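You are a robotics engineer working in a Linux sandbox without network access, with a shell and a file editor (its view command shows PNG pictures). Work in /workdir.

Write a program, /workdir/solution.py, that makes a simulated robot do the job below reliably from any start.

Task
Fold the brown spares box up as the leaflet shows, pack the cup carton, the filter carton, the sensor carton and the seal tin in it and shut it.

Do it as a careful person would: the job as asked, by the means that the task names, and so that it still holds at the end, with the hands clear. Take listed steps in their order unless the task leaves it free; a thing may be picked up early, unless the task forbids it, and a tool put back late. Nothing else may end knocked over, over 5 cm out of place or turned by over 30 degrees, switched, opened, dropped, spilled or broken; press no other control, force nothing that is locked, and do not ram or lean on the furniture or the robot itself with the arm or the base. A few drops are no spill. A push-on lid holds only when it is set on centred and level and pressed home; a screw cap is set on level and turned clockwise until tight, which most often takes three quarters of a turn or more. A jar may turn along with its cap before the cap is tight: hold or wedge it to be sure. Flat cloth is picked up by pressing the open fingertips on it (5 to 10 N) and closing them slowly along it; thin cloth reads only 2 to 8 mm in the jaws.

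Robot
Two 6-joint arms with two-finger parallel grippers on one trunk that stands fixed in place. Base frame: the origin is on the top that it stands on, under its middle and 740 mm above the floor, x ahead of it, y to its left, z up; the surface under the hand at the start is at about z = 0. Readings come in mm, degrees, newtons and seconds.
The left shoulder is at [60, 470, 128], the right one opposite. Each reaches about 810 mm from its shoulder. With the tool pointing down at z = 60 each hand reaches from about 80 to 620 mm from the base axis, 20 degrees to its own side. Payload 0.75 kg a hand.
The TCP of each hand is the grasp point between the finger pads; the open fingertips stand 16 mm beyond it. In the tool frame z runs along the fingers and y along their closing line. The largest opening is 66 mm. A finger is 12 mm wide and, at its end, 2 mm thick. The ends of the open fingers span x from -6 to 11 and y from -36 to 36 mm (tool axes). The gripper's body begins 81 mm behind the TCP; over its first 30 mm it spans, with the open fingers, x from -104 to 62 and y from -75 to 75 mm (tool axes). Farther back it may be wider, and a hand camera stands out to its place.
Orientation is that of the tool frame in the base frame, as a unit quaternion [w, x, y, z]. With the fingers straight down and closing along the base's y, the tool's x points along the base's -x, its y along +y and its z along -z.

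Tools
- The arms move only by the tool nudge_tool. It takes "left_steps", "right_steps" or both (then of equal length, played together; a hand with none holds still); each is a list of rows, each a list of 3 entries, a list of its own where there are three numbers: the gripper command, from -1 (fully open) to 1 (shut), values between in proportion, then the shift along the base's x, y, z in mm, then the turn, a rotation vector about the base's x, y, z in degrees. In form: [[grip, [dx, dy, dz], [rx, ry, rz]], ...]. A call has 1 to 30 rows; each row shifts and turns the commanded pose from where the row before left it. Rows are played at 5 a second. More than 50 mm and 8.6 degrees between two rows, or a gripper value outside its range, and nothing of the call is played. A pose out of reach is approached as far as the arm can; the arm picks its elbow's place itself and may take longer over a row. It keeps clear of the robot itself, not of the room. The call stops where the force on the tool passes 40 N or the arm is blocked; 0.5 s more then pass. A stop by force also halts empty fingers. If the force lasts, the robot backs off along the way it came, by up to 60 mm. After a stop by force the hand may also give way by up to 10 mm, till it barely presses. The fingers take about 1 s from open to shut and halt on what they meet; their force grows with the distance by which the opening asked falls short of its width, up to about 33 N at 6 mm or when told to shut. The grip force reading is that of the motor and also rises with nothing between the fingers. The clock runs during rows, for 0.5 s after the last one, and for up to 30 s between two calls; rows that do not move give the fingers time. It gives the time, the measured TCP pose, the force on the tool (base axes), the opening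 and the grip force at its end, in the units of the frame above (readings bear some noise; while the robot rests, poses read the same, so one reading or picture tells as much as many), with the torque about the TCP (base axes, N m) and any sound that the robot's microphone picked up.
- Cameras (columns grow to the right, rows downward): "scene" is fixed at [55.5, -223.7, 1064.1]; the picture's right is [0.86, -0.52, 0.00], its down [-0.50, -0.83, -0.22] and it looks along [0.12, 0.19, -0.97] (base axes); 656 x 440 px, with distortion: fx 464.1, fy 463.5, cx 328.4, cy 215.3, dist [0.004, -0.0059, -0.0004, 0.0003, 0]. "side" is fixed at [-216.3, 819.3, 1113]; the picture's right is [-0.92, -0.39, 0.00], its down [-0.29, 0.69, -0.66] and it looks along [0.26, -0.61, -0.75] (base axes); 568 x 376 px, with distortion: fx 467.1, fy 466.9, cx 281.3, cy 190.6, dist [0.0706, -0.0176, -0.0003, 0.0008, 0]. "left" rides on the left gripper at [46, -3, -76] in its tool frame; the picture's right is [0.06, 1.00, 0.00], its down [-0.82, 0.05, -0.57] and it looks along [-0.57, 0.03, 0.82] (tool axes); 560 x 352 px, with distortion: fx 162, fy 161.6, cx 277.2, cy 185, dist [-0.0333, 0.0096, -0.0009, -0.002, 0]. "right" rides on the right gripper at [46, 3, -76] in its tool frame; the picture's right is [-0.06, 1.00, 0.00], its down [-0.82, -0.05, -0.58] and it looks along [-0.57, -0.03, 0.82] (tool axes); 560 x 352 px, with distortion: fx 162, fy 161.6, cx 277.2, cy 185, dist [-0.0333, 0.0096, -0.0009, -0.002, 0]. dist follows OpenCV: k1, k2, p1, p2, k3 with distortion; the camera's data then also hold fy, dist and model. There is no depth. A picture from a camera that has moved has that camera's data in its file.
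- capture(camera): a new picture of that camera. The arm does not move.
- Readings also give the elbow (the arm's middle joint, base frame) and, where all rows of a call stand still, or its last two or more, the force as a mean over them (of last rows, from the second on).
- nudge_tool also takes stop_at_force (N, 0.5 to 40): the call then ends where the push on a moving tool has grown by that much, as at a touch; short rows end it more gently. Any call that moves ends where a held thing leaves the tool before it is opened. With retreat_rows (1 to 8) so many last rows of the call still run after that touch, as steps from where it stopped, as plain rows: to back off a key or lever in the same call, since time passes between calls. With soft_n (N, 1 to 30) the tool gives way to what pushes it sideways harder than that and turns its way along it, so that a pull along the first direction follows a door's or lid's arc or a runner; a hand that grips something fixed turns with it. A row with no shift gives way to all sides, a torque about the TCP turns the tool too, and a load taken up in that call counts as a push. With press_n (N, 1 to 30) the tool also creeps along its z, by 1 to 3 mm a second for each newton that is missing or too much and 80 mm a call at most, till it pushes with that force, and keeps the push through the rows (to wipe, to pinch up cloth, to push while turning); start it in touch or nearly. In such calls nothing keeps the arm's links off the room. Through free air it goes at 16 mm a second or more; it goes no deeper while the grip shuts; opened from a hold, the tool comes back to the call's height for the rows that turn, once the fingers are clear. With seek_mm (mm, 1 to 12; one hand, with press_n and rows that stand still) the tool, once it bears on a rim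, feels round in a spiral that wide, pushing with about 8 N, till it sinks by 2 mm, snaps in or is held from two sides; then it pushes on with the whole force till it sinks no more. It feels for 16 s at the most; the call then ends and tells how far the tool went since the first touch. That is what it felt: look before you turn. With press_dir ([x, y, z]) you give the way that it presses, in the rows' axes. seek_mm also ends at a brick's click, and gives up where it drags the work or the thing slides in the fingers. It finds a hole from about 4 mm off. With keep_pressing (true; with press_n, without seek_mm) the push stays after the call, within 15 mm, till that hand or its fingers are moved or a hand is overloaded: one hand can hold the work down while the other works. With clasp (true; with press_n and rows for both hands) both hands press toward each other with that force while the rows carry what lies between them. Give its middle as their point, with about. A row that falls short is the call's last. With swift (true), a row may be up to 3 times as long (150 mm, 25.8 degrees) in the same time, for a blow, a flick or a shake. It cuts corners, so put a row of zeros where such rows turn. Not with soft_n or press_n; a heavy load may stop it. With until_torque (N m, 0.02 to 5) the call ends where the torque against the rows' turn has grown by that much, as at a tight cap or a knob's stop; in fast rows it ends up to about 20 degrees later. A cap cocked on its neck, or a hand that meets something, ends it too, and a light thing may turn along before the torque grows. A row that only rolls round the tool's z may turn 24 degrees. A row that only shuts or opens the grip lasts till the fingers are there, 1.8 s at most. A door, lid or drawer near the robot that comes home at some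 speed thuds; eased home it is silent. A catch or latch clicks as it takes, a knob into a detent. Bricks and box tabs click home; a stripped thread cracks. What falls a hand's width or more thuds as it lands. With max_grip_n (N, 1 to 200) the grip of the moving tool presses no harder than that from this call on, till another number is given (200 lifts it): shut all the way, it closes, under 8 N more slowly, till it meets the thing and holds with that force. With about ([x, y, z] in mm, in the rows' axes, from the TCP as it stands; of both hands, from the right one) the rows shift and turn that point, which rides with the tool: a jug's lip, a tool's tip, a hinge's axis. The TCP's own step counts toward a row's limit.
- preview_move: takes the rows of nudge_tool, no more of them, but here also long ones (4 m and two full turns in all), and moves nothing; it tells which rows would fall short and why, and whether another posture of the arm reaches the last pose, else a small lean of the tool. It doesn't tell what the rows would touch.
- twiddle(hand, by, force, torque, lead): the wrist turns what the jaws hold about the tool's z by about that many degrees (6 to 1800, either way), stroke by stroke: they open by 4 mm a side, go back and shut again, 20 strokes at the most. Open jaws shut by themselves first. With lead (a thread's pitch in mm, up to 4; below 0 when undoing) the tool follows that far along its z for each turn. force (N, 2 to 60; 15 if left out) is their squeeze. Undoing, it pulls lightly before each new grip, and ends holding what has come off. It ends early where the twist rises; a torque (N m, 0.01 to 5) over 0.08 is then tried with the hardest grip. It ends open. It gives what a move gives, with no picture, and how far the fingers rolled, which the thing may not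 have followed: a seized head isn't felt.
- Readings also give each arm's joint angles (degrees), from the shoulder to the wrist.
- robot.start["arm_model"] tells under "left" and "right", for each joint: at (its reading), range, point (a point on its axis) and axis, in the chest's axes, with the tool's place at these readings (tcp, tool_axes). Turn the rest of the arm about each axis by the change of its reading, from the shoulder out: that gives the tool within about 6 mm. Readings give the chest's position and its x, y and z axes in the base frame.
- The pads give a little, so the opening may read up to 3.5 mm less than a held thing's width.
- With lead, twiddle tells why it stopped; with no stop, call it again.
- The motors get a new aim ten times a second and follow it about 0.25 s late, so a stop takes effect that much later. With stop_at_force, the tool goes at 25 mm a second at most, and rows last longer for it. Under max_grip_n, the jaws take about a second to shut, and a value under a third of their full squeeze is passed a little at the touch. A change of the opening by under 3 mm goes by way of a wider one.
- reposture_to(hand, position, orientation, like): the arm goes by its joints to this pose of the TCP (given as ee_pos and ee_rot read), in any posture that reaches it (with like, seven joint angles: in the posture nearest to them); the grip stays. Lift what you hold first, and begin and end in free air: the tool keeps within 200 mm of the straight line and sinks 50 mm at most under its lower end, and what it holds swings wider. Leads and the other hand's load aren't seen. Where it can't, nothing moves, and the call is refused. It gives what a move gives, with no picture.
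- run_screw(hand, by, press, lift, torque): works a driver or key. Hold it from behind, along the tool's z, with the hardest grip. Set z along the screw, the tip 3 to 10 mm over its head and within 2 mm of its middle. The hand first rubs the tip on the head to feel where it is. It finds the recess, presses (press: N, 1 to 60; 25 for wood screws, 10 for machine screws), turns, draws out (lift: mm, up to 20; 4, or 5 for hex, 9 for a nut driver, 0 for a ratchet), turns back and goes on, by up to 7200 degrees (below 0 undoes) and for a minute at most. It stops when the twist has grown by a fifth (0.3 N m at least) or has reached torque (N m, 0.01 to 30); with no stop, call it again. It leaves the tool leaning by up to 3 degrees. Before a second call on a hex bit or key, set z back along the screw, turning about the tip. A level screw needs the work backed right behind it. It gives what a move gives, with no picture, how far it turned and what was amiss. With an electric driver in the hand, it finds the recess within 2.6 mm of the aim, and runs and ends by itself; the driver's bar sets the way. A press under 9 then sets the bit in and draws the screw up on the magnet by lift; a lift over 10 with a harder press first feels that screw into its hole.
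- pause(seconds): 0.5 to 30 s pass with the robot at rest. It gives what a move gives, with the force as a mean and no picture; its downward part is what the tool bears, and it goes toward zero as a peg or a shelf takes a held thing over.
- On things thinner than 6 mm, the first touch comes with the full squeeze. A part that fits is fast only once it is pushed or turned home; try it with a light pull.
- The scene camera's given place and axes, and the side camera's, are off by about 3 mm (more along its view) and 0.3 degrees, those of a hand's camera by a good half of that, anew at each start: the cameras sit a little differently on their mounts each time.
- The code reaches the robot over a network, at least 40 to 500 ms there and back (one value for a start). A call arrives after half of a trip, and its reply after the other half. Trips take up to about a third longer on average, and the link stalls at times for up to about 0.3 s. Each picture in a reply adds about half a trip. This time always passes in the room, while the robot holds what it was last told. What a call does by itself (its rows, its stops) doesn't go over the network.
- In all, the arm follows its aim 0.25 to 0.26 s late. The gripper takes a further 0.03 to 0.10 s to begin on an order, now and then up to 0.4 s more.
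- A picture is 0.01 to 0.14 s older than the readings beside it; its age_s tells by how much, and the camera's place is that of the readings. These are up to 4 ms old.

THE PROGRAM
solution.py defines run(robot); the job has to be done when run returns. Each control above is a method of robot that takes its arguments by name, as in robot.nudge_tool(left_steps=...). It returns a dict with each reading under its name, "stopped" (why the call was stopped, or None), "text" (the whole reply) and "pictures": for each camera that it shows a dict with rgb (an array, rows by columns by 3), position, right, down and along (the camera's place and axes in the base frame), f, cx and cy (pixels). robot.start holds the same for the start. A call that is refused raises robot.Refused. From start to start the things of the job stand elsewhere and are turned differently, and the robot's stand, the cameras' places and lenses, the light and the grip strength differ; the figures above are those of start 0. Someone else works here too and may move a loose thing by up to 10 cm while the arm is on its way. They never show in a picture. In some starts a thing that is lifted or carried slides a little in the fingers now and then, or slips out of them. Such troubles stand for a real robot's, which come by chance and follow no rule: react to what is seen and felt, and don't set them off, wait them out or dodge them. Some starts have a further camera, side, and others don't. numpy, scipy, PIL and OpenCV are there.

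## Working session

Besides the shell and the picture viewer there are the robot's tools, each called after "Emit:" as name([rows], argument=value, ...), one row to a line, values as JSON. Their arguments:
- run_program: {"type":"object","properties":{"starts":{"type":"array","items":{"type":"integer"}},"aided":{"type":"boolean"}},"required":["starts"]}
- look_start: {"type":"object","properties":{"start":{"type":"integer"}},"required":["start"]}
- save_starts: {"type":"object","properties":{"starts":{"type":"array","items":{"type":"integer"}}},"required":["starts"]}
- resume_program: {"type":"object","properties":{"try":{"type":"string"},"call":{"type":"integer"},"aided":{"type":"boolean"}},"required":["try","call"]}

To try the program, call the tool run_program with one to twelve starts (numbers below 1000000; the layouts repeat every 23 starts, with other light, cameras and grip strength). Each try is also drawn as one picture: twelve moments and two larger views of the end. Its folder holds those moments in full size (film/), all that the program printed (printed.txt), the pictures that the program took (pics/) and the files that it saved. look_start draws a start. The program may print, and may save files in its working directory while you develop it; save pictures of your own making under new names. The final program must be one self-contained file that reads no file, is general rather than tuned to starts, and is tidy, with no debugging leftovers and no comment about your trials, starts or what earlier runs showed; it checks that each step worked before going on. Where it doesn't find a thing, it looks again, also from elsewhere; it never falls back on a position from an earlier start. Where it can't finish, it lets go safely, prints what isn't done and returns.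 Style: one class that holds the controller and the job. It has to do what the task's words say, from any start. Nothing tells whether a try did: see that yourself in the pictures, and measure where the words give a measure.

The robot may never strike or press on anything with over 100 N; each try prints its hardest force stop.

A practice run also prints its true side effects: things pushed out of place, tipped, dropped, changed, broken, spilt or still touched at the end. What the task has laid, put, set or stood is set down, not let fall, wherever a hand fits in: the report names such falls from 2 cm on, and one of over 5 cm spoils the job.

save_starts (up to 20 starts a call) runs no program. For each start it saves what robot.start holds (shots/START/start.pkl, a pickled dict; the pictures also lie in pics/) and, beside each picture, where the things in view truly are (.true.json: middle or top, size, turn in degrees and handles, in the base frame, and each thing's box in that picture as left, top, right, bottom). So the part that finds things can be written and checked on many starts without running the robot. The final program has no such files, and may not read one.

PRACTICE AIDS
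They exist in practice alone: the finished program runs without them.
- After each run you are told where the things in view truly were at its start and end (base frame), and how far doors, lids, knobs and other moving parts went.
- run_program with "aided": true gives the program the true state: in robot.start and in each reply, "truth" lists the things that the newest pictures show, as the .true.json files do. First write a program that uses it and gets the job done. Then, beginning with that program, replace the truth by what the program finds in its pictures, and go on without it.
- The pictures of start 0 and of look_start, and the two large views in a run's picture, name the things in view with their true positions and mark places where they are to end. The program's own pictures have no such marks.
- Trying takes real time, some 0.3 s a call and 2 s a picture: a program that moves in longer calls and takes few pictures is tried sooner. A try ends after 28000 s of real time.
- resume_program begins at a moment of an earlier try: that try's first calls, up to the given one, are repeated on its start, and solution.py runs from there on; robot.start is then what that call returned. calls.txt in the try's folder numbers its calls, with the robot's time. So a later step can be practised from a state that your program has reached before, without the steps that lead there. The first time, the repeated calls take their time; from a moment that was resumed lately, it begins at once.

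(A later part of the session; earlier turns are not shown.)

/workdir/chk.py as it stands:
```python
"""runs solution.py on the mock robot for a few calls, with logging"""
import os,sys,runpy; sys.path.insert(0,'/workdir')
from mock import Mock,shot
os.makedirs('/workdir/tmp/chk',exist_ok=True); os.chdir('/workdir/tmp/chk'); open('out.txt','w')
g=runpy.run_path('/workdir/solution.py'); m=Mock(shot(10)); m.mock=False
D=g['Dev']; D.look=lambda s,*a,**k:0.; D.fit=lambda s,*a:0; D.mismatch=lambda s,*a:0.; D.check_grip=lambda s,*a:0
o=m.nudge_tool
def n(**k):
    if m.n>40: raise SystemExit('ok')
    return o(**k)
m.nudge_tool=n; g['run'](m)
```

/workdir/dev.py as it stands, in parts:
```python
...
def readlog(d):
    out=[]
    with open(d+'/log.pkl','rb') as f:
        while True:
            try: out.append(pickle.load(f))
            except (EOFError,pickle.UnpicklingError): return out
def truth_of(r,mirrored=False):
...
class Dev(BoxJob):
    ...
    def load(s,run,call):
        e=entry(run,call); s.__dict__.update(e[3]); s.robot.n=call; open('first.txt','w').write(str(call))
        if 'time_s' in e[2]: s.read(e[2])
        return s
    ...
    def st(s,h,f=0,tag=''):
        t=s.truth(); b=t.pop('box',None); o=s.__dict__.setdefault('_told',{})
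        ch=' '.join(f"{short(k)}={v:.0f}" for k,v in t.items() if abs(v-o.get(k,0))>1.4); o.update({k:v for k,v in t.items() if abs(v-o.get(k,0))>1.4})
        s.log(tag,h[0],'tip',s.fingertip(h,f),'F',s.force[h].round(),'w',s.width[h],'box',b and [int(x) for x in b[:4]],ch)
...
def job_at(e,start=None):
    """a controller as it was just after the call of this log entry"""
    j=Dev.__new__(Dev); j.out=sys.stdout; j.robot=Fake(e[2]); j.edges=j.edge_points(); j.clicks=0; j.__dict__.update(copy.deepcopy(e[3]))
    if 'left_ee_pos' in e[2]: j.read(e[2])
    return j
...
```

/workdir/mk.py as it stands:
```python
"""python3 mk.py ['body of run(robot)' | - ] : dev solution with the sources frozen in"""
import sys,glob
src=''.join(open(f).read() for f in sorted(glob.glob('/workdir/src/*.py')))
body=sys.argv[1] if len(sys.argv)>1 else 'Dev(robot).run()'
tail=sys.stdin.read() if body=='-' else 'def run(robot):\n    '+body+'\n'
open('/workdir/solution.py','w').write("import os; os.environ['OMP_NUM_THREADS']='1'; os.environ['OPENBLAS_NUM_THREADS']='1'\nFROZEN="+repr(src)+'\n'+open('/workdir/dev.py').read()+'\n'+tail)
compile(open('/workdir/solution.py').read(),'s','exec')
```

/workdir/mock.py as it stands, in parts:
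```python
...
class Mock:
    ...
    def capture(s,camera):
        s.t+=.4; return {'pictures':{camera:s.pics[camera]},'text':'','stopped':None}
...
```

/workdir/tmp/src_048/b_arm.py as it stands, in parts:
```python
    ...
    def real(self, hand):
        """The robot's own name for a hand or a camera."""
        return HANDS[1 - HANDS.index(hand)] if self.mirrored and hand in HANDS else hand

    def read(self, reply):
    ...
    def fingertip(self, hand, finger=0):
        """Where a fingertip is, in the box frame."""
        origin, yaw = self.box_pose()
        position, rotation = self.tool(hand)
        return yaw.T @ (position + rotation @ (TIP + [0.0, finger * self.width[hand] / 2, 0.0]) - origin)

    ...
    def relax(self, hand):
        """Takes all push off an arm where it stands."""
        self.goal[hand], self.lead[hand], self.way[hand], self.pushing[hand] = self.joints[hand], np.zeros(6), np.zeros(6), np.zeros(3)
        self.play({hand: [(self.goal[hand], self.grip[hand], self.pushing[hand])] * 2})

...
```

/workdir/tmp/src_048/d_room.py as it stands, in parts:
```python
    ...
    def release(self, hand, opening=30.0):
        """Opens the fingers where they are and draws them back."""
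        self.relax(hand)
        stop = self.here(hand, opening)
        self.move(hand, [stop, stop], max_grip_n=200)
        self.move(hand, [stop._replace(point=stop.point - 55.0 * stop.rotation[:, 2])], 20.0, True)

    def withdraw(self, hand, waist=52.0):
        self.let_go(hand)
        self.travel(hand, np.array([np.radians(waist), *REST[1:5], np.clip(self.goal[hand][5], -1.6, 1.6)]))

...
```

```bash
cd /workdir && python3 show.py 050_start134 245 270 | cut -c1-190; grep -A3 "STEP 8" runs/048_start124/out.txt | head -1; python3 show.py 048_start130 $(grep "STEP 9" runs/048_start130/out.txt | sed 's/\[\([0-9]*\)\].*/\1/' | awk '{print $1-32, $1-12}') | cut -c1-170
```

```text
245 fold_front6.tip_box12 l [96.5 22.9 63.9] err[0 0 -4] F[8 -9 -4] w1.8 box[215 92 1 9] back=2 s+=86 fe+=84
246 fold_front7 r [50.8 -146.7 8.3] err[1 3 1] F[-4 -7 4] w0.0 box[214 92 1 9]
247 fold_front8.set_down4 l [99.9 15.6 29.9] err[3 0 5] F[7 -5 25] w2.3 box[218 89 0 0] back=0 s+=91 fe+=88
248 fold_front9 r [49.4 -123.1 54.7] err[-1 0 -1] F[-6 -10 1] w0.0 box[218 89 0 0]
251 fold_front11.look3.capture2.wait1 box[218 89 0 0]
253 fold_front16 r [47.2 -111.9 68.3] err[-3 0 -1] F[-8 -8 0] w0.0 box[218 89 0 0]
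254 fold_front16 r [49.5 -102.1 77.1] err[-1 -1 -1] F[-7 -10 0] w20.5 box[218 89 0 0]
255 fold_front16 r [49.8 -90.5 76.5] err[0 -1 0] F[-6 -10 1] w50.3 box[218 89 0 0] s-=84
256 fold_front16 r [49.4 -64.3 71.1] err[-1 2 10] F[-6 -13 12] w63.1 box[218 89 0 0] front=63 rim=67 inner=44 fe-=98
257 fold_front16 r [49.9 -43.7 70.1] err[0 7 30] F[-10 -23 25] w54.2 box[218 89 0 0] front=90 rim=70 inner=32 s-=92 fe-=121 fe+=90
258 fold_front16 r [50.2 -43.6 64.] err[0 7 34] F[-9 -22 28] w47.5 box[218 89 0 0]
259 fold_front16 r [50.3 -49.3 58.3] err[0 7 34] F[-9 -16 27] w44.3 box[218 89 0 0] front=82 rim=84 inner=23 fe-=110
260 fold_front16 r [50.4 -54.4 54.3] err[0 5 35] F[-12 -18 29] w35.8 box[218 89 0 0] front=80 rim=87 inner=22 fe-=107
261 fold_front16 r [50.6 -57.9 51.8] err[1 4 35] F[-12 -22 27] w27.9 box[218 89 1 0] inner=20
262 fold_front17.relax3 r [50.3 -57.9 53.3] err[0 0 2] F[4 5 4] w27.4 box[218 89 1 0] rim=75 inner=37
263 fold_front18.release2.relax3 l [90.5 11.5 29.6] err[0 0 0] F[3 -2 1] w1.7 box[218 89 0 0] rim=73 inner=42 s-=88 fe-=89
264 fold_front18.release4 l [92.7 9.4 30.5] err[2 -2 1] F[-9 7 0] w20.0 box[218 89 0 0] s+=88
265 fold_front18.release5 l [89. 40.1 73.5] err[-1 2 -4] F[7 -9 -4] w20.0 box[218 89 0 0] rim=71
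266 fold_front19.withdraw2.travel35 l [44.5 93.3 281.4] err[1 0 1] F[-1 2 -7] w20.0 box[218 90 0 0] rim=69 s-=87
267 fold_front20.lock_front7 r [50.3 -48.9 51.2] err[0 10 44] F[5 14 8] w26.9 box[218 90 0 0] front=90 rim=88 inner=55 s-=89 s+=89 STOP
268 back_off11.reposture5 box[218 90 0 0] rim=85
269 back_off10.release2.relax3 r [50.3 -48.9 51.7] err[0 0 0] F[6 15 7] w26.8 box[218 90 0 0]
270 back_off10.release4 r [50.2 -47.8 55.2] err[0 1 4] F[5 12 8] w65.9 box[218 90 0 0] front=71 rim=70 inner=42 fe+=88
[183] STEP 8 fold_front t 398 box [202.3  88.5   4. ]
198 fold_front8.set_down4 l [93.7 18.1 25.6] err[-3 2 1] F[10 -8 20] w1.8 box[208 100 0 0] front=19 rim=10 inner=8 back=0 s+=90
199 fold_front9 r [49.4 -124.7 51.8] err[-1 -2 -4] F[-6 -11 -3] w0.3 box[207 101 0 0] front=42 be-=80 fe+=86
202 fold_front11.look3.capture2.wait1 box[207 101 0 0]
204 fold_front16 r [51.2 -113. 67.7] err[1 -1 -2] F[-6 -13 -1] w0.3 box[207 101 0 0] front=58 rim=7 inner=6 fe-=83 fe+=88
205 fold_front16 r [49.7 -102. 75.9] err[0 -1 -2] F[-7 -14 -2] w19.1 box[207 101 0 0] front=74 rim=6 inner=5 fe-=86
206 fold_front16 r [49.4 -91.9 75.4] err[-1 -2 -1] F[-5 -14 1] w49.4 box[207 101 0 0] front=89 fe-=89 fe+=90
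207 fold_front16 r [50.1 -67.1 58.6] err[0 -1 -2] F[-7 -17 2] w64.1 box[207 101 0 0] front=91 rim=40 inner=13 s-=82 fe-=95 fe+=96
208 fold_front16 r [48.3 -51.7 36.3] err[-2 -1 -4] F[-4 -13 6] w55.8 box[207 101 0 0] rim=82 inner=10 s-=88 fe+=90
209 fold_front16 r [48.7 -53. 28.5] err[-1 -2 -1] F[-6 -19 8] w45.8 box[207 102 0 0] rim=98 inner=15 s-=90 fe-=93
210 fold_front16 r [47.2 -59.8 17.5] err[-3 -4 -7] F[-8 -13 4] w45.9 box[207 102 0 0] inner=38 fe-=91
211 fold_front16 r [49.4 -64.6 13.5] err[-1 -5 -6] F[-8 -15 2] w36.0 box[207 102 0 0] inner=56 fe-=90
212 fold_front16 r [49.9 -63.1 14.5] err[0 -2 -2] F[-9 -13 0] w27.5 box[207 101 0 0] inner=60
213 fold_front17.relax3 r [49.9 -63.3 14.7] err[0 0 0] F[-3 -5 -2] w27.3 box[207 101 0 0] front=89
214 fold_front18.release2.relax3 l [93.9 14.2 25.9] err[-1 0 0] F[0 -1 -3] w1.8 box[206 100 0 0]
215 fold_front18.release4 l [92.3 15.3 25.9] err[-2 1 0] F[9 -8 -4] w20.3 box[206 100 0 0] rim=97 inner=58
216 fold_front18.release5 l [92.7 42.1 72.4] err[-1 1 -2] F[6 -7 -5] w20.3 box[206 100 0 0]
217 fold_front19.withdraw2.travel35 l [67. 103. 278.5] err[-2 2 0] F[-5 9 -10] w20.3 box[206 100 0 0]
218 fold_front20.lock_front7 r [48.8 -63.7 6.2] err[-1 -1 -1] F[-4 -8 11] w27.6 box[206 98 0 0] inner=62
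```

```bash
cd /workdir && cat > tmp/b.py <<'EOF'
from dev import *
rows=[]
for run in sorted(glob.glob('runs/04[678]_*')+glob.glob('runs/050_*')):
    L=readlog(run)
    I=[i for i,e in enumerate(L) if e[4] and e[4][0][0]=='fold_front' and len(e[4])>1 and e[4][1][0]=='lock_front']
    if not I: continue
    i=I[0]; k=max(k for k in range(i) if L[k][4] and L[k][4][0][0]=='fold_front' and L[k][4][1][0]=='move')
    z=[job_at(L[n]).fingertip('right')[2] for n in (k-2,k-1,k)]; j=job_at(L[i-1]); t=truth_of(L[i-1][2],j.mirrored); t0=truth_of(L[k][2],j.mirrored)
    rows.append((round(min(z),1),run[5:8]+'_'+run[-3:],np.round(z).astype(int).tolist(),round(t0.get('rim',0)),round(t0.get('inner',0)),'->',round(t.get('rim',0)),round(t.get('inner',0)),'w',j.width['right'],job_at(L[i+1]).width['right']))
rows.sort()
for r in rows[:9]+rows[-3:]: print(*r)
print(np.percentile([r[0] for r in rows],[10,50,90]), sorted(r[6] for r in rows)[:8], len(rows))
EOF
python3 -c "import sys; sys.path.insert(0,'.'); exec(open('tmp/b.py').read())"
python3 mk.py - <<'EOF'
def run(robot):
    j=Dev(robot).load('050_start134',212)
    def pic():
        for c in ('right','scene'): j.robot.capture(camera=j.real(c))
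    pic(); j.relax('right'); j.release('left',20.); pic(); j.withdraw('left'); pic(); j.st('right')
EOF
python3 chk.py
```

```text
7.7 050_134 [15, 8, 10] 97 62 -> 63 83 w 34.0 32.5
9.7 046_102 [10, 11, 13] 97 58 -> 97 57 w 28.2 8.5
9.8 046_109 [10, 11, 13] 97 59 -> 97 58 w 27.2 8.6
10.0 046_111 [10, 12, 12] 97 62 -> 97 59 w 27.2 8.6
10.1 048_122 [18, 10, 11] 97 61 -> 97 60 w 27.2 24.1
10.3 046_110 [10, 12, 11] 97 62 -> 96 59 w 27.2 8.5
11.2 050_137 [16, 11, 12] 97 60 -> 95 61 w 27.5 8.5
11.7 047_116 [15, 12, 13] 97 62 -> 96 58 w 27.6 8.5
11.8 050_139 [16, 12, 13] 98 60 -> 97 59 w 27.4 8.6
15.7 047_122 [21, 18, 16] 98 58 -> 96 58 w 26.9 8.2
16.1 048_102 [20, 17, 16] 98 57 -> 97 57 w 27.3 8.6
16.2 047_119 [20, 17, 16] 98 58 -> 96 57 w 26.4 15.3
[10.1 13.4 15.3] [63, 95, 95, 95, 96, 96, 96, 96] 42
```

Emit:
resume_program(try="050_start134", call=212, aided=true)

```text
start 134: the program ran to its end; ended at 440 s after 11 calls; force stops 0; side effects: sb box front is still touched; sb box inner is still touched; picture: runs/051_start134/film.png
truly, at the start (base frame, mm): brown spares box middle [146.0, -144.0, 2.0], turned -165.0 degrees; cup carton middle [134.0, 312.0, 15.0], turned -42.0 degrees; brown spares box inside top [146.0, -146.0, 3.0], turned -165.0 degrees; filter carton middle [195.0, 250.0, 14.0], turned -51.0 degrees; sensor carton middle [72.0, 254.0, 14.0], turned -49.0 degrees; seal tin middle [132.0, 190.0, 14.0], turned -46.0 degrees; brown spares box lid flap middle [217.0, -407.0, 2.0], turned to 0.0 degrees (shut 90.0, open 0.0); brown spares box left lid wing middle [301.0, -298.0, 2.0], turned to 0.0 degrees (shut 90.0, open 0.0); brown spares box lid middle [194.0, -324.0, 2.0], turned to 0.0 degrees (shut 90.0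, open 0.0); brown spares box left back ear middle [287.0, -205.0, 2.0], turned to 0.0 degrees (shut 90.0, open 0.0); spares tray middle [132.0, 252.0, 6.0], turned -46.0 degrees; brown spares box back wall middle [171.0, -237.0, 2.0], turned to -0.0 degrees (shut 90.0, open 0.0); brown spares box right lid wing middle [89.0, -355.0, 2.0], turned to 0.0 degrees (shut 90.0, open 0.0); brown spares box left side middle [262.0, -113.0, 2.0], turned to 0.0 degrees (shut 90.0, open 0.0); brown spares box right back ear middle [54.0, -267.0, 2.0], turned to 0.0 degrees (shut 90.0, open 0.0)
truly, at the end (base frame, mm): brown spares box middle [205.0, -93.0, 2.0], turned -180.0 degrees; cup carton middle [134.0, 312.0, 15.0], turned -42.0 degrees; brown spares box inside top [205.0, -95.0, 3.0], turned -180.0 degrees; filter carton middle [195.0, 250.0, 14.0], turned -51.0 degrees; sensor carton middle [72.0, 254.0, 14.0], turned -49.0 degrees; seal tin middle [132.0, 190.0, 14.0], turned -46.0 degrees; brown spares box left front ear middle [272.0, -24.0, 25.0], turned to 89.6 degrees (shut 90.0, open 0.0); brown spares box inner wall middle [205.0, -36.0, 27.0], turned to 61.2 degrees (shut 90.0, open 0.0); brown spares box front wall middle [205.0, -21.0, 26.0], turned to 88.7 degrees (shut 90.0, open 0.0); brown spares box wall top middle [205.0, -24.0, 49.0], turned to 97.0 degrees (shut 90.0, open 0.0); brown spares box left side middle [301.0, -92.0, 26.0], turned to 90.7 degrees (shut 90.0, open 0.0); brown spares box right front ear middle [138.0, -25.0, 25.0], turned to 89.6 degrees (shut 90.0, open 0.0); brown spares box left back ear middle [275.0, -165.0, 25.0], turned to 80.7 degrees (shut 90.0, open 0.0); brown spares box right side middle [109.0, -93.0, 26.0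], turned to 90.5 degrees (shut 90.0, open 0.0); brown spares box back wall middle [206.0, -189.0, 2.0], turned to 0.0 degrees (shut 90.0, open 0.0); brown spares box right back ear middle [136.0, -166.0, 25.0], turned to 80.5 degrees (shut 90.0, open 0.0)
truly, parts that move: brown spares box lid flap turns from 90 (shut) to 0 (open) degrees: 0 at the start, 0 to 0.2 on the way, 0.2 at the end; brown spares box left lid wing turns from 90 (shut) to 0 (open) degrees: 0 at the start, 0 to 0.2 on the way, 0.1 at the end; brown spares box lid turns from 90 (shut) to 0 (open) degrees: 0 at the start, -0.1 to 0.5 on the way, 0 at the end; brown spares box left back ear turns from 90 (shut) to 0 (open) degrees: 0 at the start, -16.5 to 138.2 on the way, 80.7 at the end; brown spares box back wall turns from 90 (shut) to 0 (open) degrees: -0 at the start, -0.7 to 2.2 on the way, 0 at the end; brown spares box right lid wing turns from 90 (shut) to 0 (open) degrees: 0 at the start, 0 to 0.2 on the way, 0.2 at the end; brown spares box left side turns from 90 (shut) to 0 (open) degrees: 0 at the start, -0.1 to 142 on the way, 90.7 at the end; brown spares box right back ear turns from 90 (shut) to 0 (open) degrees: 0 at the start, -18.1 to 137.9 on the way, 80.5 at the end
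```

```bash
cd /workdir && sed -n '/DROP seal/,$p' runs/050_start137/out.txt | grep -v "look for" | cut -c1-165; python3 - <<'EOF'
from dev import *
for t in readlog('runs/050_start137')[0][2]['truth']:
    if 'tray' in t['name']: print(t)
EOF
```

```text
[555] DROP seal tin -103 lies [ -82. -115.   10.] tilt 0
[556] TROUBLE test drop
[562]   look moved 5 cpu 0.6 dbox [ 0.4 -1.9 -0.8] rim 82/92 be+ 75/87 w- 93/99
[565] choose right 20.0 (1,) None
[569]   look r [-1.3 -0.2 -1.3] moved 0 cpu 0.4 dbox [ 0.5 -2.1 -0.8] rim 82/92 inner 97/87 be+ 75/87
[578]   look r [-0.2  3.5  0.6] moved 4 cpu 0.4 dbox [ 0.9 -1.9 -0.6] rim 82/91 inner 97/88 be+ 75/87
[579] choose right 20.0 (1, -180, -90, 0) None
[589]   look r [-5.6 -5.6 -0.9] moved 14 cpu 0.1 dbox [-0.3 -4.2 -1.1] rim 82/91 inner 97/88 be+ 75/87 w- 93/99
[596] STEP 18 shut t 1083 box [192.7  19.8   4.9]
[597] choose right 20.0 (1,) None
[601]   look r [-9.5 -0.4 -0.3] moved 11 cpu 0.4 dbox [ 1.  -2.7 -0.2] rim 82/91 inner 97/88 back 32/18 be+ 75/85
[610]   look r [-1.5  1.6  1. ] moved 4 cpu 0.1 dbox [ 0.4 -2.7 -0.8] rim 82/90 inner 97/90 back 30/17 be+ 75/84
[611] choose right 20.0 (-1, 0) None
[615]   look r [1.8 2.5 6.7] moved 1 cpu 0.1 dbox [ 0.2 -1.6 -0.9] rim 82/90 inner 97/90 be+ 75/84 w+ 97/92
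[616] choose left 20.0 (-1, 0) None
[618] STOP stopped in row 10 (left hand): the force on the tool passed its limit at 40 N (the readings are from after the [('shut', 22), ('approach', 11), ('travel',
[618] TROUBLE stopped in row 10 (left hand): the force on the tool passed its limit at 40 N (the readings are from after the stop); the commanded pose is now the mea
[630]   look moved 2 cpu 0.5 dbox [-0.  -2.  -0.5] rim 82/89 inner 97/90 be+ 75/80 w+ 97/92 w- 94/99
[633] choose right 20.0 (-1, 0) None
[637]   look r [ 1.8  0.8 -4.3] moved 1 cpu 0.1 dbox [-0.4 -2.4 -0.9] rim 82/89 inner 97/90 back 17/12 lid 19/24 be+ 75/80 w+ 97/92
[638] choose left 20.0 (-1, 0) None
[643]   look l [-1.1 -2.8  1.5] moved 1 cpu 0.1 dbox [ 0.2 -2.  -0.7] rim 82/89 inner 97/90 back 16/12 lid 20/24 w+ 97/92 w- 94/99
[646] STOP stopped in row 3 (left hand): the force on the tool passed its limit at 40 N (the readings are from after the  [('shut', 25), ('move', 4)]
[646] TROUBLE stopped in row 3 (left hand): the force on the tool passed its limit at 40 N (the readings are from after the stop); the commanded pose is now the meas
[658]   look moved 11 cpu 1.5 dbox [ 0.6  4.8 -0.3] rim 82/88 back 33/44 lid 32/15 flap 58/50 be+ 75/86 w- 94/99
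[661] choose right 20.0 (1,) None
[665]   look r [-38.3 278.   -2.3] moved 461 cpu 0.4 dbox [ 22.8 192.8 179.9] rim 82/88 inner 97/91 back 33/18 be+ 75/80
[665] TROUBLE the box has moved
[674]   look moved 1 cpu 1.2 dbox [ 23.7 192.9 180. ] rim 82/88 inner 97/91 lid 115/7 flap 57/50 w- 94/100
[677] choose right -inf None None
[677] TROUBLE the right hand has no room for its work
[683]   look moved 0 cpu 0.8 dbox [ 23.8 192.9 180. ] rim 82/88 inner 97/91 lid 113/7 flap 56/50 w- 94/100
[686] choose right -inf None None
[686] TROUBLE the right hand has no room for its work
[690] END t 1223 dbox [ 23.8 192.9 180. ] rim 82/88 inner 97/91 lid 113/7 flap 56/50 w- 94/100
{'name': 'spares tray', 'centre': [195.0, -220.0, 6.0], 'size': [190.0, 190.0, 12.0], 'yaw': 23.0, 'tilt': 0, 'foot_top_z': [0.0, 12.0]}
```

```bash
cd /workdir && sed -n '/def view_of/,/def project/p' src/c_see.py; sed -n '/def measure/,$p' src/c_see.py
```

```text
    def view_of(self, name, picture):
        """A picture with its camera's data, in the working frame."""
        rgb, cx, dist = picture["rgb"], picture["cx"], np.array(picture.get("dist", np.zeros(5)), float)
        position = np.array(picture["position"], float)
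        rotation = Rotation.from_matrix(np.array([picture["right"], picture["down"], picture["along"]]).T).as_matrix()
        if self.mirrored:
            rgb, cx, dist = rgb[:, ::-1], rgb.shape[1] - 1 - cx, dist * [1, 1, 1, -1, 1]
            position, rotation = MIRROR @ position, MIRROR @ rotation @ np.diag([-1.0, 1.0, 1.0])
        view = {"name": name, "dist": dist, "position": position, "rotation": rotation, "jolt": np.zeros(6),
                "focus": np.array([picture["f"], picture.get("fy", picture["f"])]), "middle": np.array([cx, picture["cy"]]),
                "joints": dict(self.joints)}
        if name in HANDS:
            tcp, axes = self.chain(name, self.joints[name])[:2]
            view.update(position=axes.T @ (position - tcp), rotation=axes.T @ rotation)
        rgb = cv2.GaussianBlur(np.ascontiguousarray(rgb, np.float32), (0, 0), 0.6)
        rgb = rgb * self.gain(view, rgb)
        light = rgb.mean(2)
        red, green = (rgb[..., 0] - rgb[..., 1]) / (light + 20.0), (rgb[..., 1] - rgb[..., 2]) / (light + 20.0)
        brown = red + 0.3 * green
        card = 1.0 * ((brown > 0.16) & (light > 40.0)) - 1.0 * ((brown < 0.12) & (light > 115.0))
        view.update(rgb=rgb, light=light, red=red, green=green, brown=brown, card=card)
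        return view

    def gain(self, view, rgb):
        """Gains that give the table its usual colour, from the greenest of what a camera's first pictures show around the box."""
        name = self.real(view["name"])
        colours = self.colours.get(name, np.zeros((0, 3)))
        if len(colours) < 1500:
            pixels = self.project(view, self.camera(view), np.array(list(product(range(0, 340, 8), range(-400, 400, 8), [0.0]))))
            around = 1 - cv2.dilate(self.silhouette({**view, "light": rgb[..., 0]}, self.state).astype(np.uint8), np.ones((15, 15)))
            seen = np.stack([self.sample(rgb[..., band] * around, pixels, 0.0) for band in range(3)], 1)
            colours = self.colours[name] = np.vstack([colours, seen[seen.mean(1) > 70.0]])
        if len(colours) < 50:
            return 1.0
        colours = colours[colours.mean(1) > 0.7 * np.percentile(colours.mean(1), 95)]
        order = np.argsort(colours[:, 0] / colours[:, 1])
        return TABLE / np.median(colours[order[len(order) // 20:len(order) // 4]], 0)

    def capture(self, name):
        if name in HANDS:
            self.wait(0.5)
        return self.view_of(name, self.robot.capture(camera=self.real(name))["pictures"][self.real(name)])

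    def camera(self, view, state=None):
        """True place and axes of the camera that took a picture."""
        state = self.state if state is None else state
        name = view["name"]
        error = state[SLOT[name]][-6:]
        position, rotation = view["position"] + error[:3], turn(error[3:]) @ view["rotation"]
        if name in HANDS:
            tcp, axes = self.tool(name, view["joints"][name], state)
            position, rotation = tcp + axes @ position, axes @ rotation
        return position + view["jolt"][:3], turn(view["jolt"][3:]) @ rotation

    @staticmethod
    def project(view, camera, points):
    def measure(self, views, name, *next_ones):
        """Tries a crease at all angles, with the next one turning back as far: (gain in card that is explained, best angles)."""
        shift, rotation = self.frames()[name]
        middle = shift + rotation @ [*PANELS[name][1], 0.0] / 2 + rotation @ [*PANELS[name][2], 0.0] / 2
        grains = [max(np.linalg.norm(self.camera(view)[0] - middle), 120.0) / view["focus"][0] for view in views]

        def angles(angle):
            return {name: angle, **{other: self.angle(other) + self.angle(name) - angle for other in next_ones}}

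        def area(angle):
            state = self.shaped(angles(angle))
            return sum(view["card"][self.silhouette(view, state)].sum() * grain ** 2 for view, grain in zip(views, grains))

        best = max(np.arange(0.0, 112.0, 3.0), key=area)
        return (abs(best - self.angle(name)) > 4.0) * (area(best) - area(self.angle(name))) / len(views), angles(best)

    def look(self, *hands, doubtful=()):
        """Fits the estimate to new pictures; the doubtful creases may stand at any angle. Gives how far the box has moved."""
        fixed = [self.capture(name) for name in (self.fixed if doubtful or not hands else self.fixed[:1])]
        views = fixed + [self.capture(hand) for hand in hands]
        self.loosen(box=[4.0, 4.0, 1.5], **{hand: WANDER for hand in hands},
                    **{name: [6.0 if name in doubtful else 1.5] for name in CREASES
                       if name in doubtful or name in ("back", "lid") and self.angle(name) > 5.0})
        start, cover = self.state.copy(), self.cover

        def refit(angles, pose):
            self.state, self.cover = start.copy(), cover
            self.assume({**angles, "box": pose})
            self.fit(views)

        self.fit(views)
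        trials = [(name,) for name in doubtful] + [(PANELS[name][0], name) for name in doubtful if PANELS[name][0] in doubtful]
        for _ in range(2 * len(doubtful)):
            gain, angles = max((self.measure(views, *names) for names in trials), key=lambda entry: entry[0])
            if gain < 250.0:
                break
            refit({name: angles.get(name, self.angle(name)) for name in doubtful}, start[SLOT["box"]])
        mismatch, kept = self.mismatch(fixed), (self.state, self.cover)
        if mismatch > 0.07:
            refit({name: self.angle(name) for name in doubtful}, self.find_box(fixed)[1])
            if self.mismatch(fixed) > 0.8 * mismatch:
                self.state, self.cover = kept
        return self.offset(self.state[SLOT["box"]], start[SLOT["box"]])

    @staticmethod
    def offset(pose, other):
        """How far the corners of the box lie apart in two poses, roughly."""
        return np.hypot(np.linalg.norm(pose[:2] - other[:2]), 2.5 * (pose[2] - other[2]))
```

```bash
cd /workdir && wc -l src/*.py && cat src/a_head.py src/g_job.py
```

```text
   153 src/a_head.py
   237 src/b_arm.py
   310 src/c_see.py
   103 src/c_zfind.py
   207 src/d_room.py
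   142 src/d_zseat.py
   230 src/e_fold.py
   188 src/f_lid.py
   188 src/g_job.py
  1758 total
"""Folds the brown spares box as its leaflet shows, packs the four spares in it and shuts it.

Everything is worked out in a frame in which the lid of the flat blank points to the left arm;
where it points to the right arm, readings, pictures and commands are mirrored.
Box frame: origin under the middle of the floor, x across the box, y toward the lid, z up.
"""
import re
from collections import namedtuple
from contextlib import suppress
from itertools import product

import cv2
import numpy as np
from scipy.ndimage import map_coordinates
from scipy.spatial.distance import cdist
from scipy.spatial.transform import Rotation

HANDS = ("left", "right")
OTHER = {"left": "right", "right": "left"}
SIGN = {"left": -1, "right": 1}
MIRROR = np.diag([1.0, -1.0, 1.0])
FLANGE = np.array([[0.0, 0.0, 1.0], [0.0, 1.0, 0.0], [-1.0, 0.0, 0.0]])
LIMITS = np.radians([[-170, 170], [-50, 66], [24, 174], [-170, 170], [14, 122], [-170, 170]])
ENDS = np.radians([[-173, 173], [-100, 68.5], [5, 176.5], [-173, 173], [-100, 124.5], [-173, 173]])
UPRIGHT = np.radians([0.0, 0.0, 90.0, 0.0, 80.0, 0.0])
REST = np.radians([52.0, -6.0, 84.0, 0.0, 95.0, 0.0])
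OPENING = 66.0
TIP = np.array([3.4, 0.0, 16.0])
STIFFNESS = np.array([115.0, 360.0, 290.0, 60.0, 140.0, 30.0])
LAG = np.array([[0.2, -0.05, 0.2, 0.2, 0.2, 0.25], [-0.2, -0.75, -0.95, -0.2, -0.4, -0.1]])

# Balls (x, y, z, radius) in the tool frame that enclose a finger, from its inner face, and the rest of the hand.
FINGER = np.array([[3, 2, 11, 5], [2, 4, 0, 9], [0, 9, -20, 14], [0, 15, -42, 21], [0, 16, -64, 23]], float)
PALM = np.array([[x, y, -92, 22] for x in (-22, 17) for y in (-57, -20, 20, 57)]
                + [[50, 0, -84, 16], [-60, 0, -118, 30], [-95, 0, -124, 32]]
                + [[0, 0, z, 40] for z in (-130, -165, -200)], float)
CARD = 3.0
TABLE = np.array([175.0, 184.0, 168.0])
SPARES = {"cup carton": (56.0, 38.0, 22.0), "filter carton": (54.0, 34.0, 20.0),
          "sensor carton": (52.0, 32.0, 20.0), "seal tin": (42.0, 42.0, 19.0)}
BERTHS = {"cup carton": (38.0, 29.0), "filter carton": (-37.0, 30.0), "sensor carton": (38.0, -21.0), "seal tin": (-39.0, -21.0)}
TRAY = 4.0
TRIES = 5
LEANS = [(closing, across) for across in (0, 8, 16) for closing in (-1, 1)]

# stage of the work: (best pose of the box, the yaws that it may have)
SEATS = {"flat": ((205.0, 95.0, 0.0), range(-4, 11, 2)), "lid": ((195.0, 0.0, 3.0), range(1, 6))}

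# name: (parent, first end of the crease, second end, the rest of the outline), all on the flat blank.
# Going from the first end to the second, the panel lies to the left, so a positive turn lifts it.
PANELS = {
    "floor": (None, (-96.5, -71.5), (96.5, -71.5), [(96.5, 71.5), (-96.5, 71.5)]),
    "front": ("floor", (97.0, -71.5), (-97.0, -71.5), [(-97.0, -120.0), (97.0, -120.0)]),
    "rim": ("front", (93.5, -120.0), (-93.5, -120.0), [(-93.2, -126.7), (93.2, -126.7)]),
    "inner": ("rim", (93.2, -126.7), (-93.2, -126.7), [(-90.5, -172.0), (90.5, -172.0)]),
    "back": ("floor", (-96.0, 71.5), (96.0, 71.5), [(96.0, 119.5), (-96.0, 119.5)]),
    "lid": ("back", (-92.0, 119.5), (92.0, 119.5), [(92.0, 252.8), (-92.0, 252.8)]),
    "flap": ("lid", (-87.0, 252.8), (87.0, 252.8), [(75.0, 292.5), (-75.0, 292.5)]),
    "side+": ("floor", (96.5, 68.5), (96.5, -68.5), [(144.7, -68.5), (144.7, 68.5)]),
    "front ear+": ("side+", (142.3, -68.5), (100.0, -68.5), [(100.0, -128.3), (132.5, -128.3), (142.3, -107.0)]),
    "back ear+": ("side+", (100.0, 68.5), (142.3, 68.5), [(142.3, 103.0), (133.5, 123.5), (100.0, 123.5)]),
    "wing+": ("lid", (92.0, 244.5), (92.0, 125.5),
              [(101.0, 128.5), (112.0, 139.0), (123.0, 153.0), (132.5, 168.0), (132.5, 229.5)]),
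}
PANELS.update({
    name[:-1] + "-": (parent.replace("+", "-"), (-b[0], b[1]), (-a[0], a[1]), [(-x, y) for x, y in rest[::-1]])
    for name, (parent, a, b, rest) in PANELS.items() if name.endswith("+")})
CREASES = [name for name in PANELS if name != "floor"]

# Layout of the estimated state. An arm: joint offsets, shift and turn of its foot, sag of three
# joints, shift and turn of its camera. A fixed camera: shift and turn. The box: x, y, yaw. (mm, degrees)
SPREAD = {
    "left": [1.0, 1.0, 1.0, 3.0, 2.0, 2.0, 3.0, 3.0, 1.5, 0.4, 0.4, 0.2, 0.3, 0.4, 0.2, 2.0, 1.6, 2.2, 0.2, 0.2, 0.2],
    "scene": [3.0, 3.0, 5.0, 0.35, 0.35, 0.35],
    "box": [100.0, 100.0, 30.0],
}
SPREAD.update(right=SPREAD["left"], side=SPREAD["scene"], **{name: [0.3] for name in CREASES})
WANDER = [0.3] * 6 + [1.0] * 3 + [0.0] * 12
SLOT = {}
for _name, _spread in SPREAD.items():
    _first = sum(len(v) for v in SLOT.values())
    SLOT[_name] = np.arange(_first, _first + len(_spread))


def turn(vector):
    """Rotation matrix of a rotation vector in degrees."""
    return cv2.Rodrigues(np.radians(np.asarray(vector, float)))[0]


def turn_of(matrix):
    """Rotation vector in degrees of a rotation matrix."""
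    return Rotation.from_matrix(matrix).as_rotvec(degrees=True)


def about(axis, angle):
    """Rotation matrix about the x, y or z axis (0, 1, 2) by an angle in radians."""
    c, s = np.cos(angle), np.sin(angle)
    if axis == 0:
        return np.array([[1, 0, 0], [0, c, -s], [0, s, c]])
    if axis == 1:
        return np.array([[c, 0, s], [0, 1, 0], [-s, 0, c]])
    return np.array([[c, -s, 0], [s, c, 0], [0, 0, 1]])


def unit(vector):
    vector = np.asarray(vector, float)
    return vector / (np.linalg.norm(vector, axis=-1, keepdims=True) + 1e-12)


def aim(along, closing):
    """Tool orientation with the fingers along one direction and their closing line nearest another."""
    z = unit(along)
    y = unit(closing - np.dot(closing, z) * z)
    return np.array([np.cross(y, z), y, z]).T


def lean(across, along, closing):
    """Orientation of a tool that points down, its body leaning toward +x and +y by these angles."""
    return aim([-np.tan(np.radians(across)), -np.tan(np.radians(along)), -1.0], np.asarray(closing, float))


Stop = namedtuple("Stop", "point rotation finger opening push", defaults=[(0.0, 0.0, 0.0)])


class Trouble(Exception):
    """A step that cannot be carried out."""


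class BoxJob:
    """The controller of both arms, the estimate of where everything is, and the job itself."""

    def __init__(self, robot):
        self.robot = robot
        self.mirrored = False
        spread = np.concatenate([SPREAD[name] for name in SLOT])
        self.state = np.zeros(len(spread))
        self.cover = np.diag(spread ** 2)
        self.joints, self.width, self.force = {}, {}, {}
        self.order, self.goal = {}, {}
        self.grip = {hand: OPENING for hand in HANDS}
        self.way = {hand: np.zeros(6) for hand in HANDS}
        self.lead = {hand: np.zeros(6) for hand in HANDS}
        self.lag = {hand: LAG.copy() for hand in HANDS}
        self.pushing = {hand: np.zeros(3) for hand in HANDS}
        self.clicks = 0
        self.holding, self.way_down = {}, {}
        self.tries = 0
        self.colours = {}
        self.leaflet = None
        self.spares, self.packed = {}, set()
        self.fixed = [name for name in ("scene", "side") if name in robot.start["pictures"]]
        self.edges = self.edge_points()
        self.read(robot.start)

    # ------------------------------------------------------------------ packing

    def spot_spare(self, name):
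        """Finds a spare afresh. Gives whether the right hand's camera saw it where it was expected, so that no search was needed."""
        expected = self.spares.pop(name, None)
        if expected and self.find_spare(name, self.capture("right"), expected[0], 45.0, 0.4):
            return True
        self.park()
        views = [self.capture(camera) for camera in self.fixed]
        self.survey(views)
        for spot, roll in product([(0.0, -230.0), (0.0, -40.0)], (0, 90, -90)):
            stop = Stop(np.array([*spot, 170.0]), self.homeward("right", spot, 10, 0, roll), 0, OPENING)
            if name not in self.spares and self.swept("right", [stop])[1] > 15.0:
                self.travel("right", self.posture("right", stop), OPENING)
                views.append(self.capture("right"))
                self.survey(views[-1:], [name])
        for least in (0.55, 0.42):
            self.survey(views, {name} - set(self.spares), least)
        if name not in self.spares:
            raise Trouble(f"the {name} is not to be seen")
        return False

    def packing_plan(self, name, side, start, end, tilt):
        """Picks a spare up across its length or width (side 0, 1) with the jaws at one yaw and sets it in its berth at another."""
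        source, berth = self.lies(name).mean(0), np.array(BERTHS[name])
        width, deep = SPARES[name][side], 6.0 + 0.04 * abs(tilt)

        def at(point, height, angle, play=-24.0, back=0.0):
            rotation = turn([0, 0, angle]) @ turn([0, tilt, 0]) @ turn([180, 0, 0])
            ahead = 4.0 * np.tan(np.radians(tilt)) * turn([0, 0, angle])[:, 0]
            return Stop(np.array([*point, height]) - ahead - back * rotation[:, 2], rotation, 0, min(width + play, OPENING))

        via = np.array([max((source[0] + berth[0]) / 2, -10.0), (source[1] + berth[1]) / 2])
        low, lift, play = TRAY + deep, np.interp(source[1], [-220.0, -150.0], [44.0, 76.0]), 14.0 if self.in_box(name) else 20.0
        return [at(source, low, start, OPENING, 66.0), at(source, low, start, play, 24.0), at(source, low, start, play), at(source, low, start),
                at(source, lift, start), at(via, 76.0, (start + end) / 2), at(berth, 76.0, end),
                at(berth, CARD + deep - 1.0, end), at(berth, CARD + deep - 0.5, end, 6.0), at(berth, 76.0, end, 6.0)]

    def grips(self, name):
        """The ways, as packing_plan takes them, in which a spare can be taken and set down clear of the walls and the other spares."""
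        yaw = (self.spares[name][1] - self.state[SLOT["box"]][2] + 90.0) % 180.0 - 90.0
        if name == "seal tin":
            yaws = [(1, start, end) for end in (-90, 90, -270, 270, 0, -180, 180) for start in range(-180, 180, 45)]
        else:
            yaws = [(side, yaw + start + 90 - 90 * side, end + 90 - 90 * side) for side in ((0, 1) if self.tries == 2 else (1, 0))
                    for start in (0, -180) for end in (0, -180, 180, -360)]
        grips = [(side, start, end + skew, tilt) for skew, tilt in [(0, 0), *product((0, -12, 12), (15, -15, 28, -28, 38, -38))]
                 for side, start, end in yaws if abs(end - start) <= 250]

        def room(grip):
            stops = self.packing_plan(name, *grip)
            swept = self.swept("right", stops[2:3])[0] + self.swept("right", stops[8:9])[0]
            tips = [stops[2].point + stops[2].rotation @ [0.0, finger * stops[2].opening / 2, 0.0] for finger in (-1, 1)]
            gaps = [-cv2.pointPolygonTest(np.float32(self.lies(other)), tuple(tip[:2]), True) - 8.0
                    for other in self.spares if other != name for tip in tips]
            return min(gaps + [self.off_shapes(balls, [{}]) + 7.0 for balls in swept]) if len(swept) == 2 else -np.inf

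        rooms = list(map(room, grips))
        return [grip for grip, room in zip(grips, rooms) if room > min(max(rooms) - 4.0, 0.0)]

    def in_box(self, name):
        return bool((np.abs(self.lies(name).mean(0)) < [96.0, 71.0]).all())

    def stowed(self, name):
        """Whether a spare lies in the box clear of the wings, the flap and the berths of those that are still to come."""
        low, high = self.lies(name).min(0), self.lies(name).max(0)
        gaps = [(np.maximum(low - BERTHS[other], BERTHS[other] - high) - np.array(SPARES[other][:2]) / 2).max() - 4.0
                for other in SPARES if other != name and other not in self.packed]
        return min(*gaps, *(low + [79.0, 54.0]), *([79.0, 61.0] - high)) > -1.5 * self.tries

    def pack(self, name):
        """Takes a spare from where it lies and sets it down in its berth in the box."""
        self.withdraw("left", 20.0)
        if name not in self.spares:
            self.spot_spare(name)
        for _ in range(5):
            if self.tries > 1 and self.stowed(name):
                self.packed.add(name)
                return
            grip = self.choose("right", {grip: self.packing_plan(name, *grip) for grip in self.grips(name)}, (), ())[0]
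            self.let_go("right")
            self.travel("right", self.posture("right", self.packing_plan(name, *grip)[0], True), OPENING)
            before = self.spares[name]
            if self.spot_spare(name) and np.linalg.norm(self.spares[name][0] - before[0]) < 15.0:
                break
        else:
            raise Trouble(f"the {name} is not where it was seen")
        if name != "seal tin":
            grip = (grip[0], grip[1] + (self.spares[name][1] - before[1] + 90.0) % 180.0 - 90.0, *grip[2:])
        self.carry(name, grip)
        self.spot_spare(name)
        if not self.stowed(name):
            raise Trouble(f"the {name} does not lie in its place")
        self.packed.add(name)

    def carry(self, name, grip):
        """Takes a spare with a grip, from above it, and sets it down in its berth."""
        stops = self.packing_plan(name, *grip)
        self.move("right", stops[1:2], 12.0, True)
        self.move("right", stops[2:3], 6.0, True)
        self.move("right", stops[3:4] * 5, max_grip_n=22)
        del self.spares[name]
        width = np.clip(self.width["right"] + 1.0, max(stops[3].opening + 6.0, 19.0), SPARES[name][grip[0]])
        self.check_grip("right", name, width)
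        self.way_down["right"] = stops[5:2:-1]
        self.move("right", stops[4:7], 14.0, again=0)
        self.check_grip("right", name, width)
        self.way_down["right"] = stops[6:8]
        if self.look("right") > 20.0:
            self.move("right", stops[6:7], 14.0, again=0)
        self.move("right", [stops[7]._replace(point=stops[7].point + [0.0, 0.0, 26.0])], 10.0, again=0)
        self.move("right", stops[7:8], 4.0, again=0)
        self.way_down.clear()
        self.move("right", stops[8:9] * 3, max_grip_n=200)
        self.move("right", stops[9:], 12.0, True)
        self.move("right", [stops[9]._replace(opening=OPENING)])
        origin, yaw = self.box_pose()
        self.spares[name] = ((origin + yaw @ [*BERTHS[name], 0.0])[:2], self.state[SLOT["box"]][2])

    # ------------------------------------------------------------------ the job

    def back_off(self):
        """Sets down what is lifted, opens both hands and takes them clear of the box."""
        for hand in HANDS:
            with suppress(Trouble, self.robot.Refused):
                self.set_down(hand)
        for hand in HANDS:
            with suppress(Trouble, self.robot.Refused):
                self.let_go(hand)
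                balls = self.balls(hand, self.joints[hand], self.width[hand])
                if self.gripping(hand) or min(self.off_card(balls, self.frames()), balls[0][:, 2].min()) < 25.0:
                    self.release(hand, min(self.width[hand] + 16.0, OPENING) if self.clicks else OPENING)
                self.reposture(hand, self.at_ease(hand))
        self.park()

    def attempt(self, stage, step, arguments, creases):
        """Carries out a step. Where it goes wrong, backs off, looks at everything afresh and tries again."""
        for self.tries in range(TRIES):
            try:
                if self.tries:
                    self.back_off()
                    self.loosen(box=[10.0, 10.0, 4.0])
                    self.look(doubtful=creases)
                    self.survey([self.capture(name) for name in self.fixed])
                if stage:
                    self.bring_box(self.seat(stage), 10.0 if self.tries else 17.0)
                return step(*arguments)
            except (Trouble, self.robot.Refused) as trouble:
                self.log("TROUBLE", trouble)
                if self.tries == TRIES - 1:
                    raise Trouble(str(trouble)) from trouble

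    def steps(self):
        """The job in its order: what is to be done, where the box has to be, the method, and the creases that it bends."""
        for hand in HANDS:
            yield "calibrate a hand", None, self.calibrate, (hand,), []
        for sign in "+-":
            yield "fold a side up", "flat", self.fold_side, (sign,), ["side" + sign]
        for end, sign in product(("back", "front"), "+-"):
            yield f"fold a {end} ear in", "flat", self.fold_ear, (end, sign), [f"{end} ear{sign}"]
        yield "fold and lock the front wall", "flat", self.fold_front, (), ["front", "rim", "inner"]
        yield "raise the back wall", "lid", self.raise_back, (), ["back", "lid", "flap"]
        yield "square the back wall", "lid", self.square_back, (), ["back", "lid"]
        for sign in "-+":
            yield "fold a wing in", None, self.fold_wing, (sign,), ["back", "lid", "wing" + sign]
        yield "fold the flap", "lid", self.fold_flap, (), ["back", "lid", "flap"]
        for name in SPARES:
            yield f"pack the {name}", "lid", self.pack, (name,), []
        yield "shut the lid", "lid", self.shut, (), ["back", "lid", "flap"]

    def run(self):
        undone = list(self.steps())
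        try:
            self.begin()
            while undone:
                self.attempt(*undone[0][1:])
                undone.pop(0)
        except (Trouble, self.robot.Refused) as trouble:
            print(f"Stopped, because {trouble}. Not done: {'; '.join(step[0] for step in undone)}.")
        try:
            self.back_off()
        except (Trouble, self.robot.Refused) as trouble:
            print(f"The hands could not be taken clear: {trouble}.")


def run(robot):
    BoxJob(robot).run()
```

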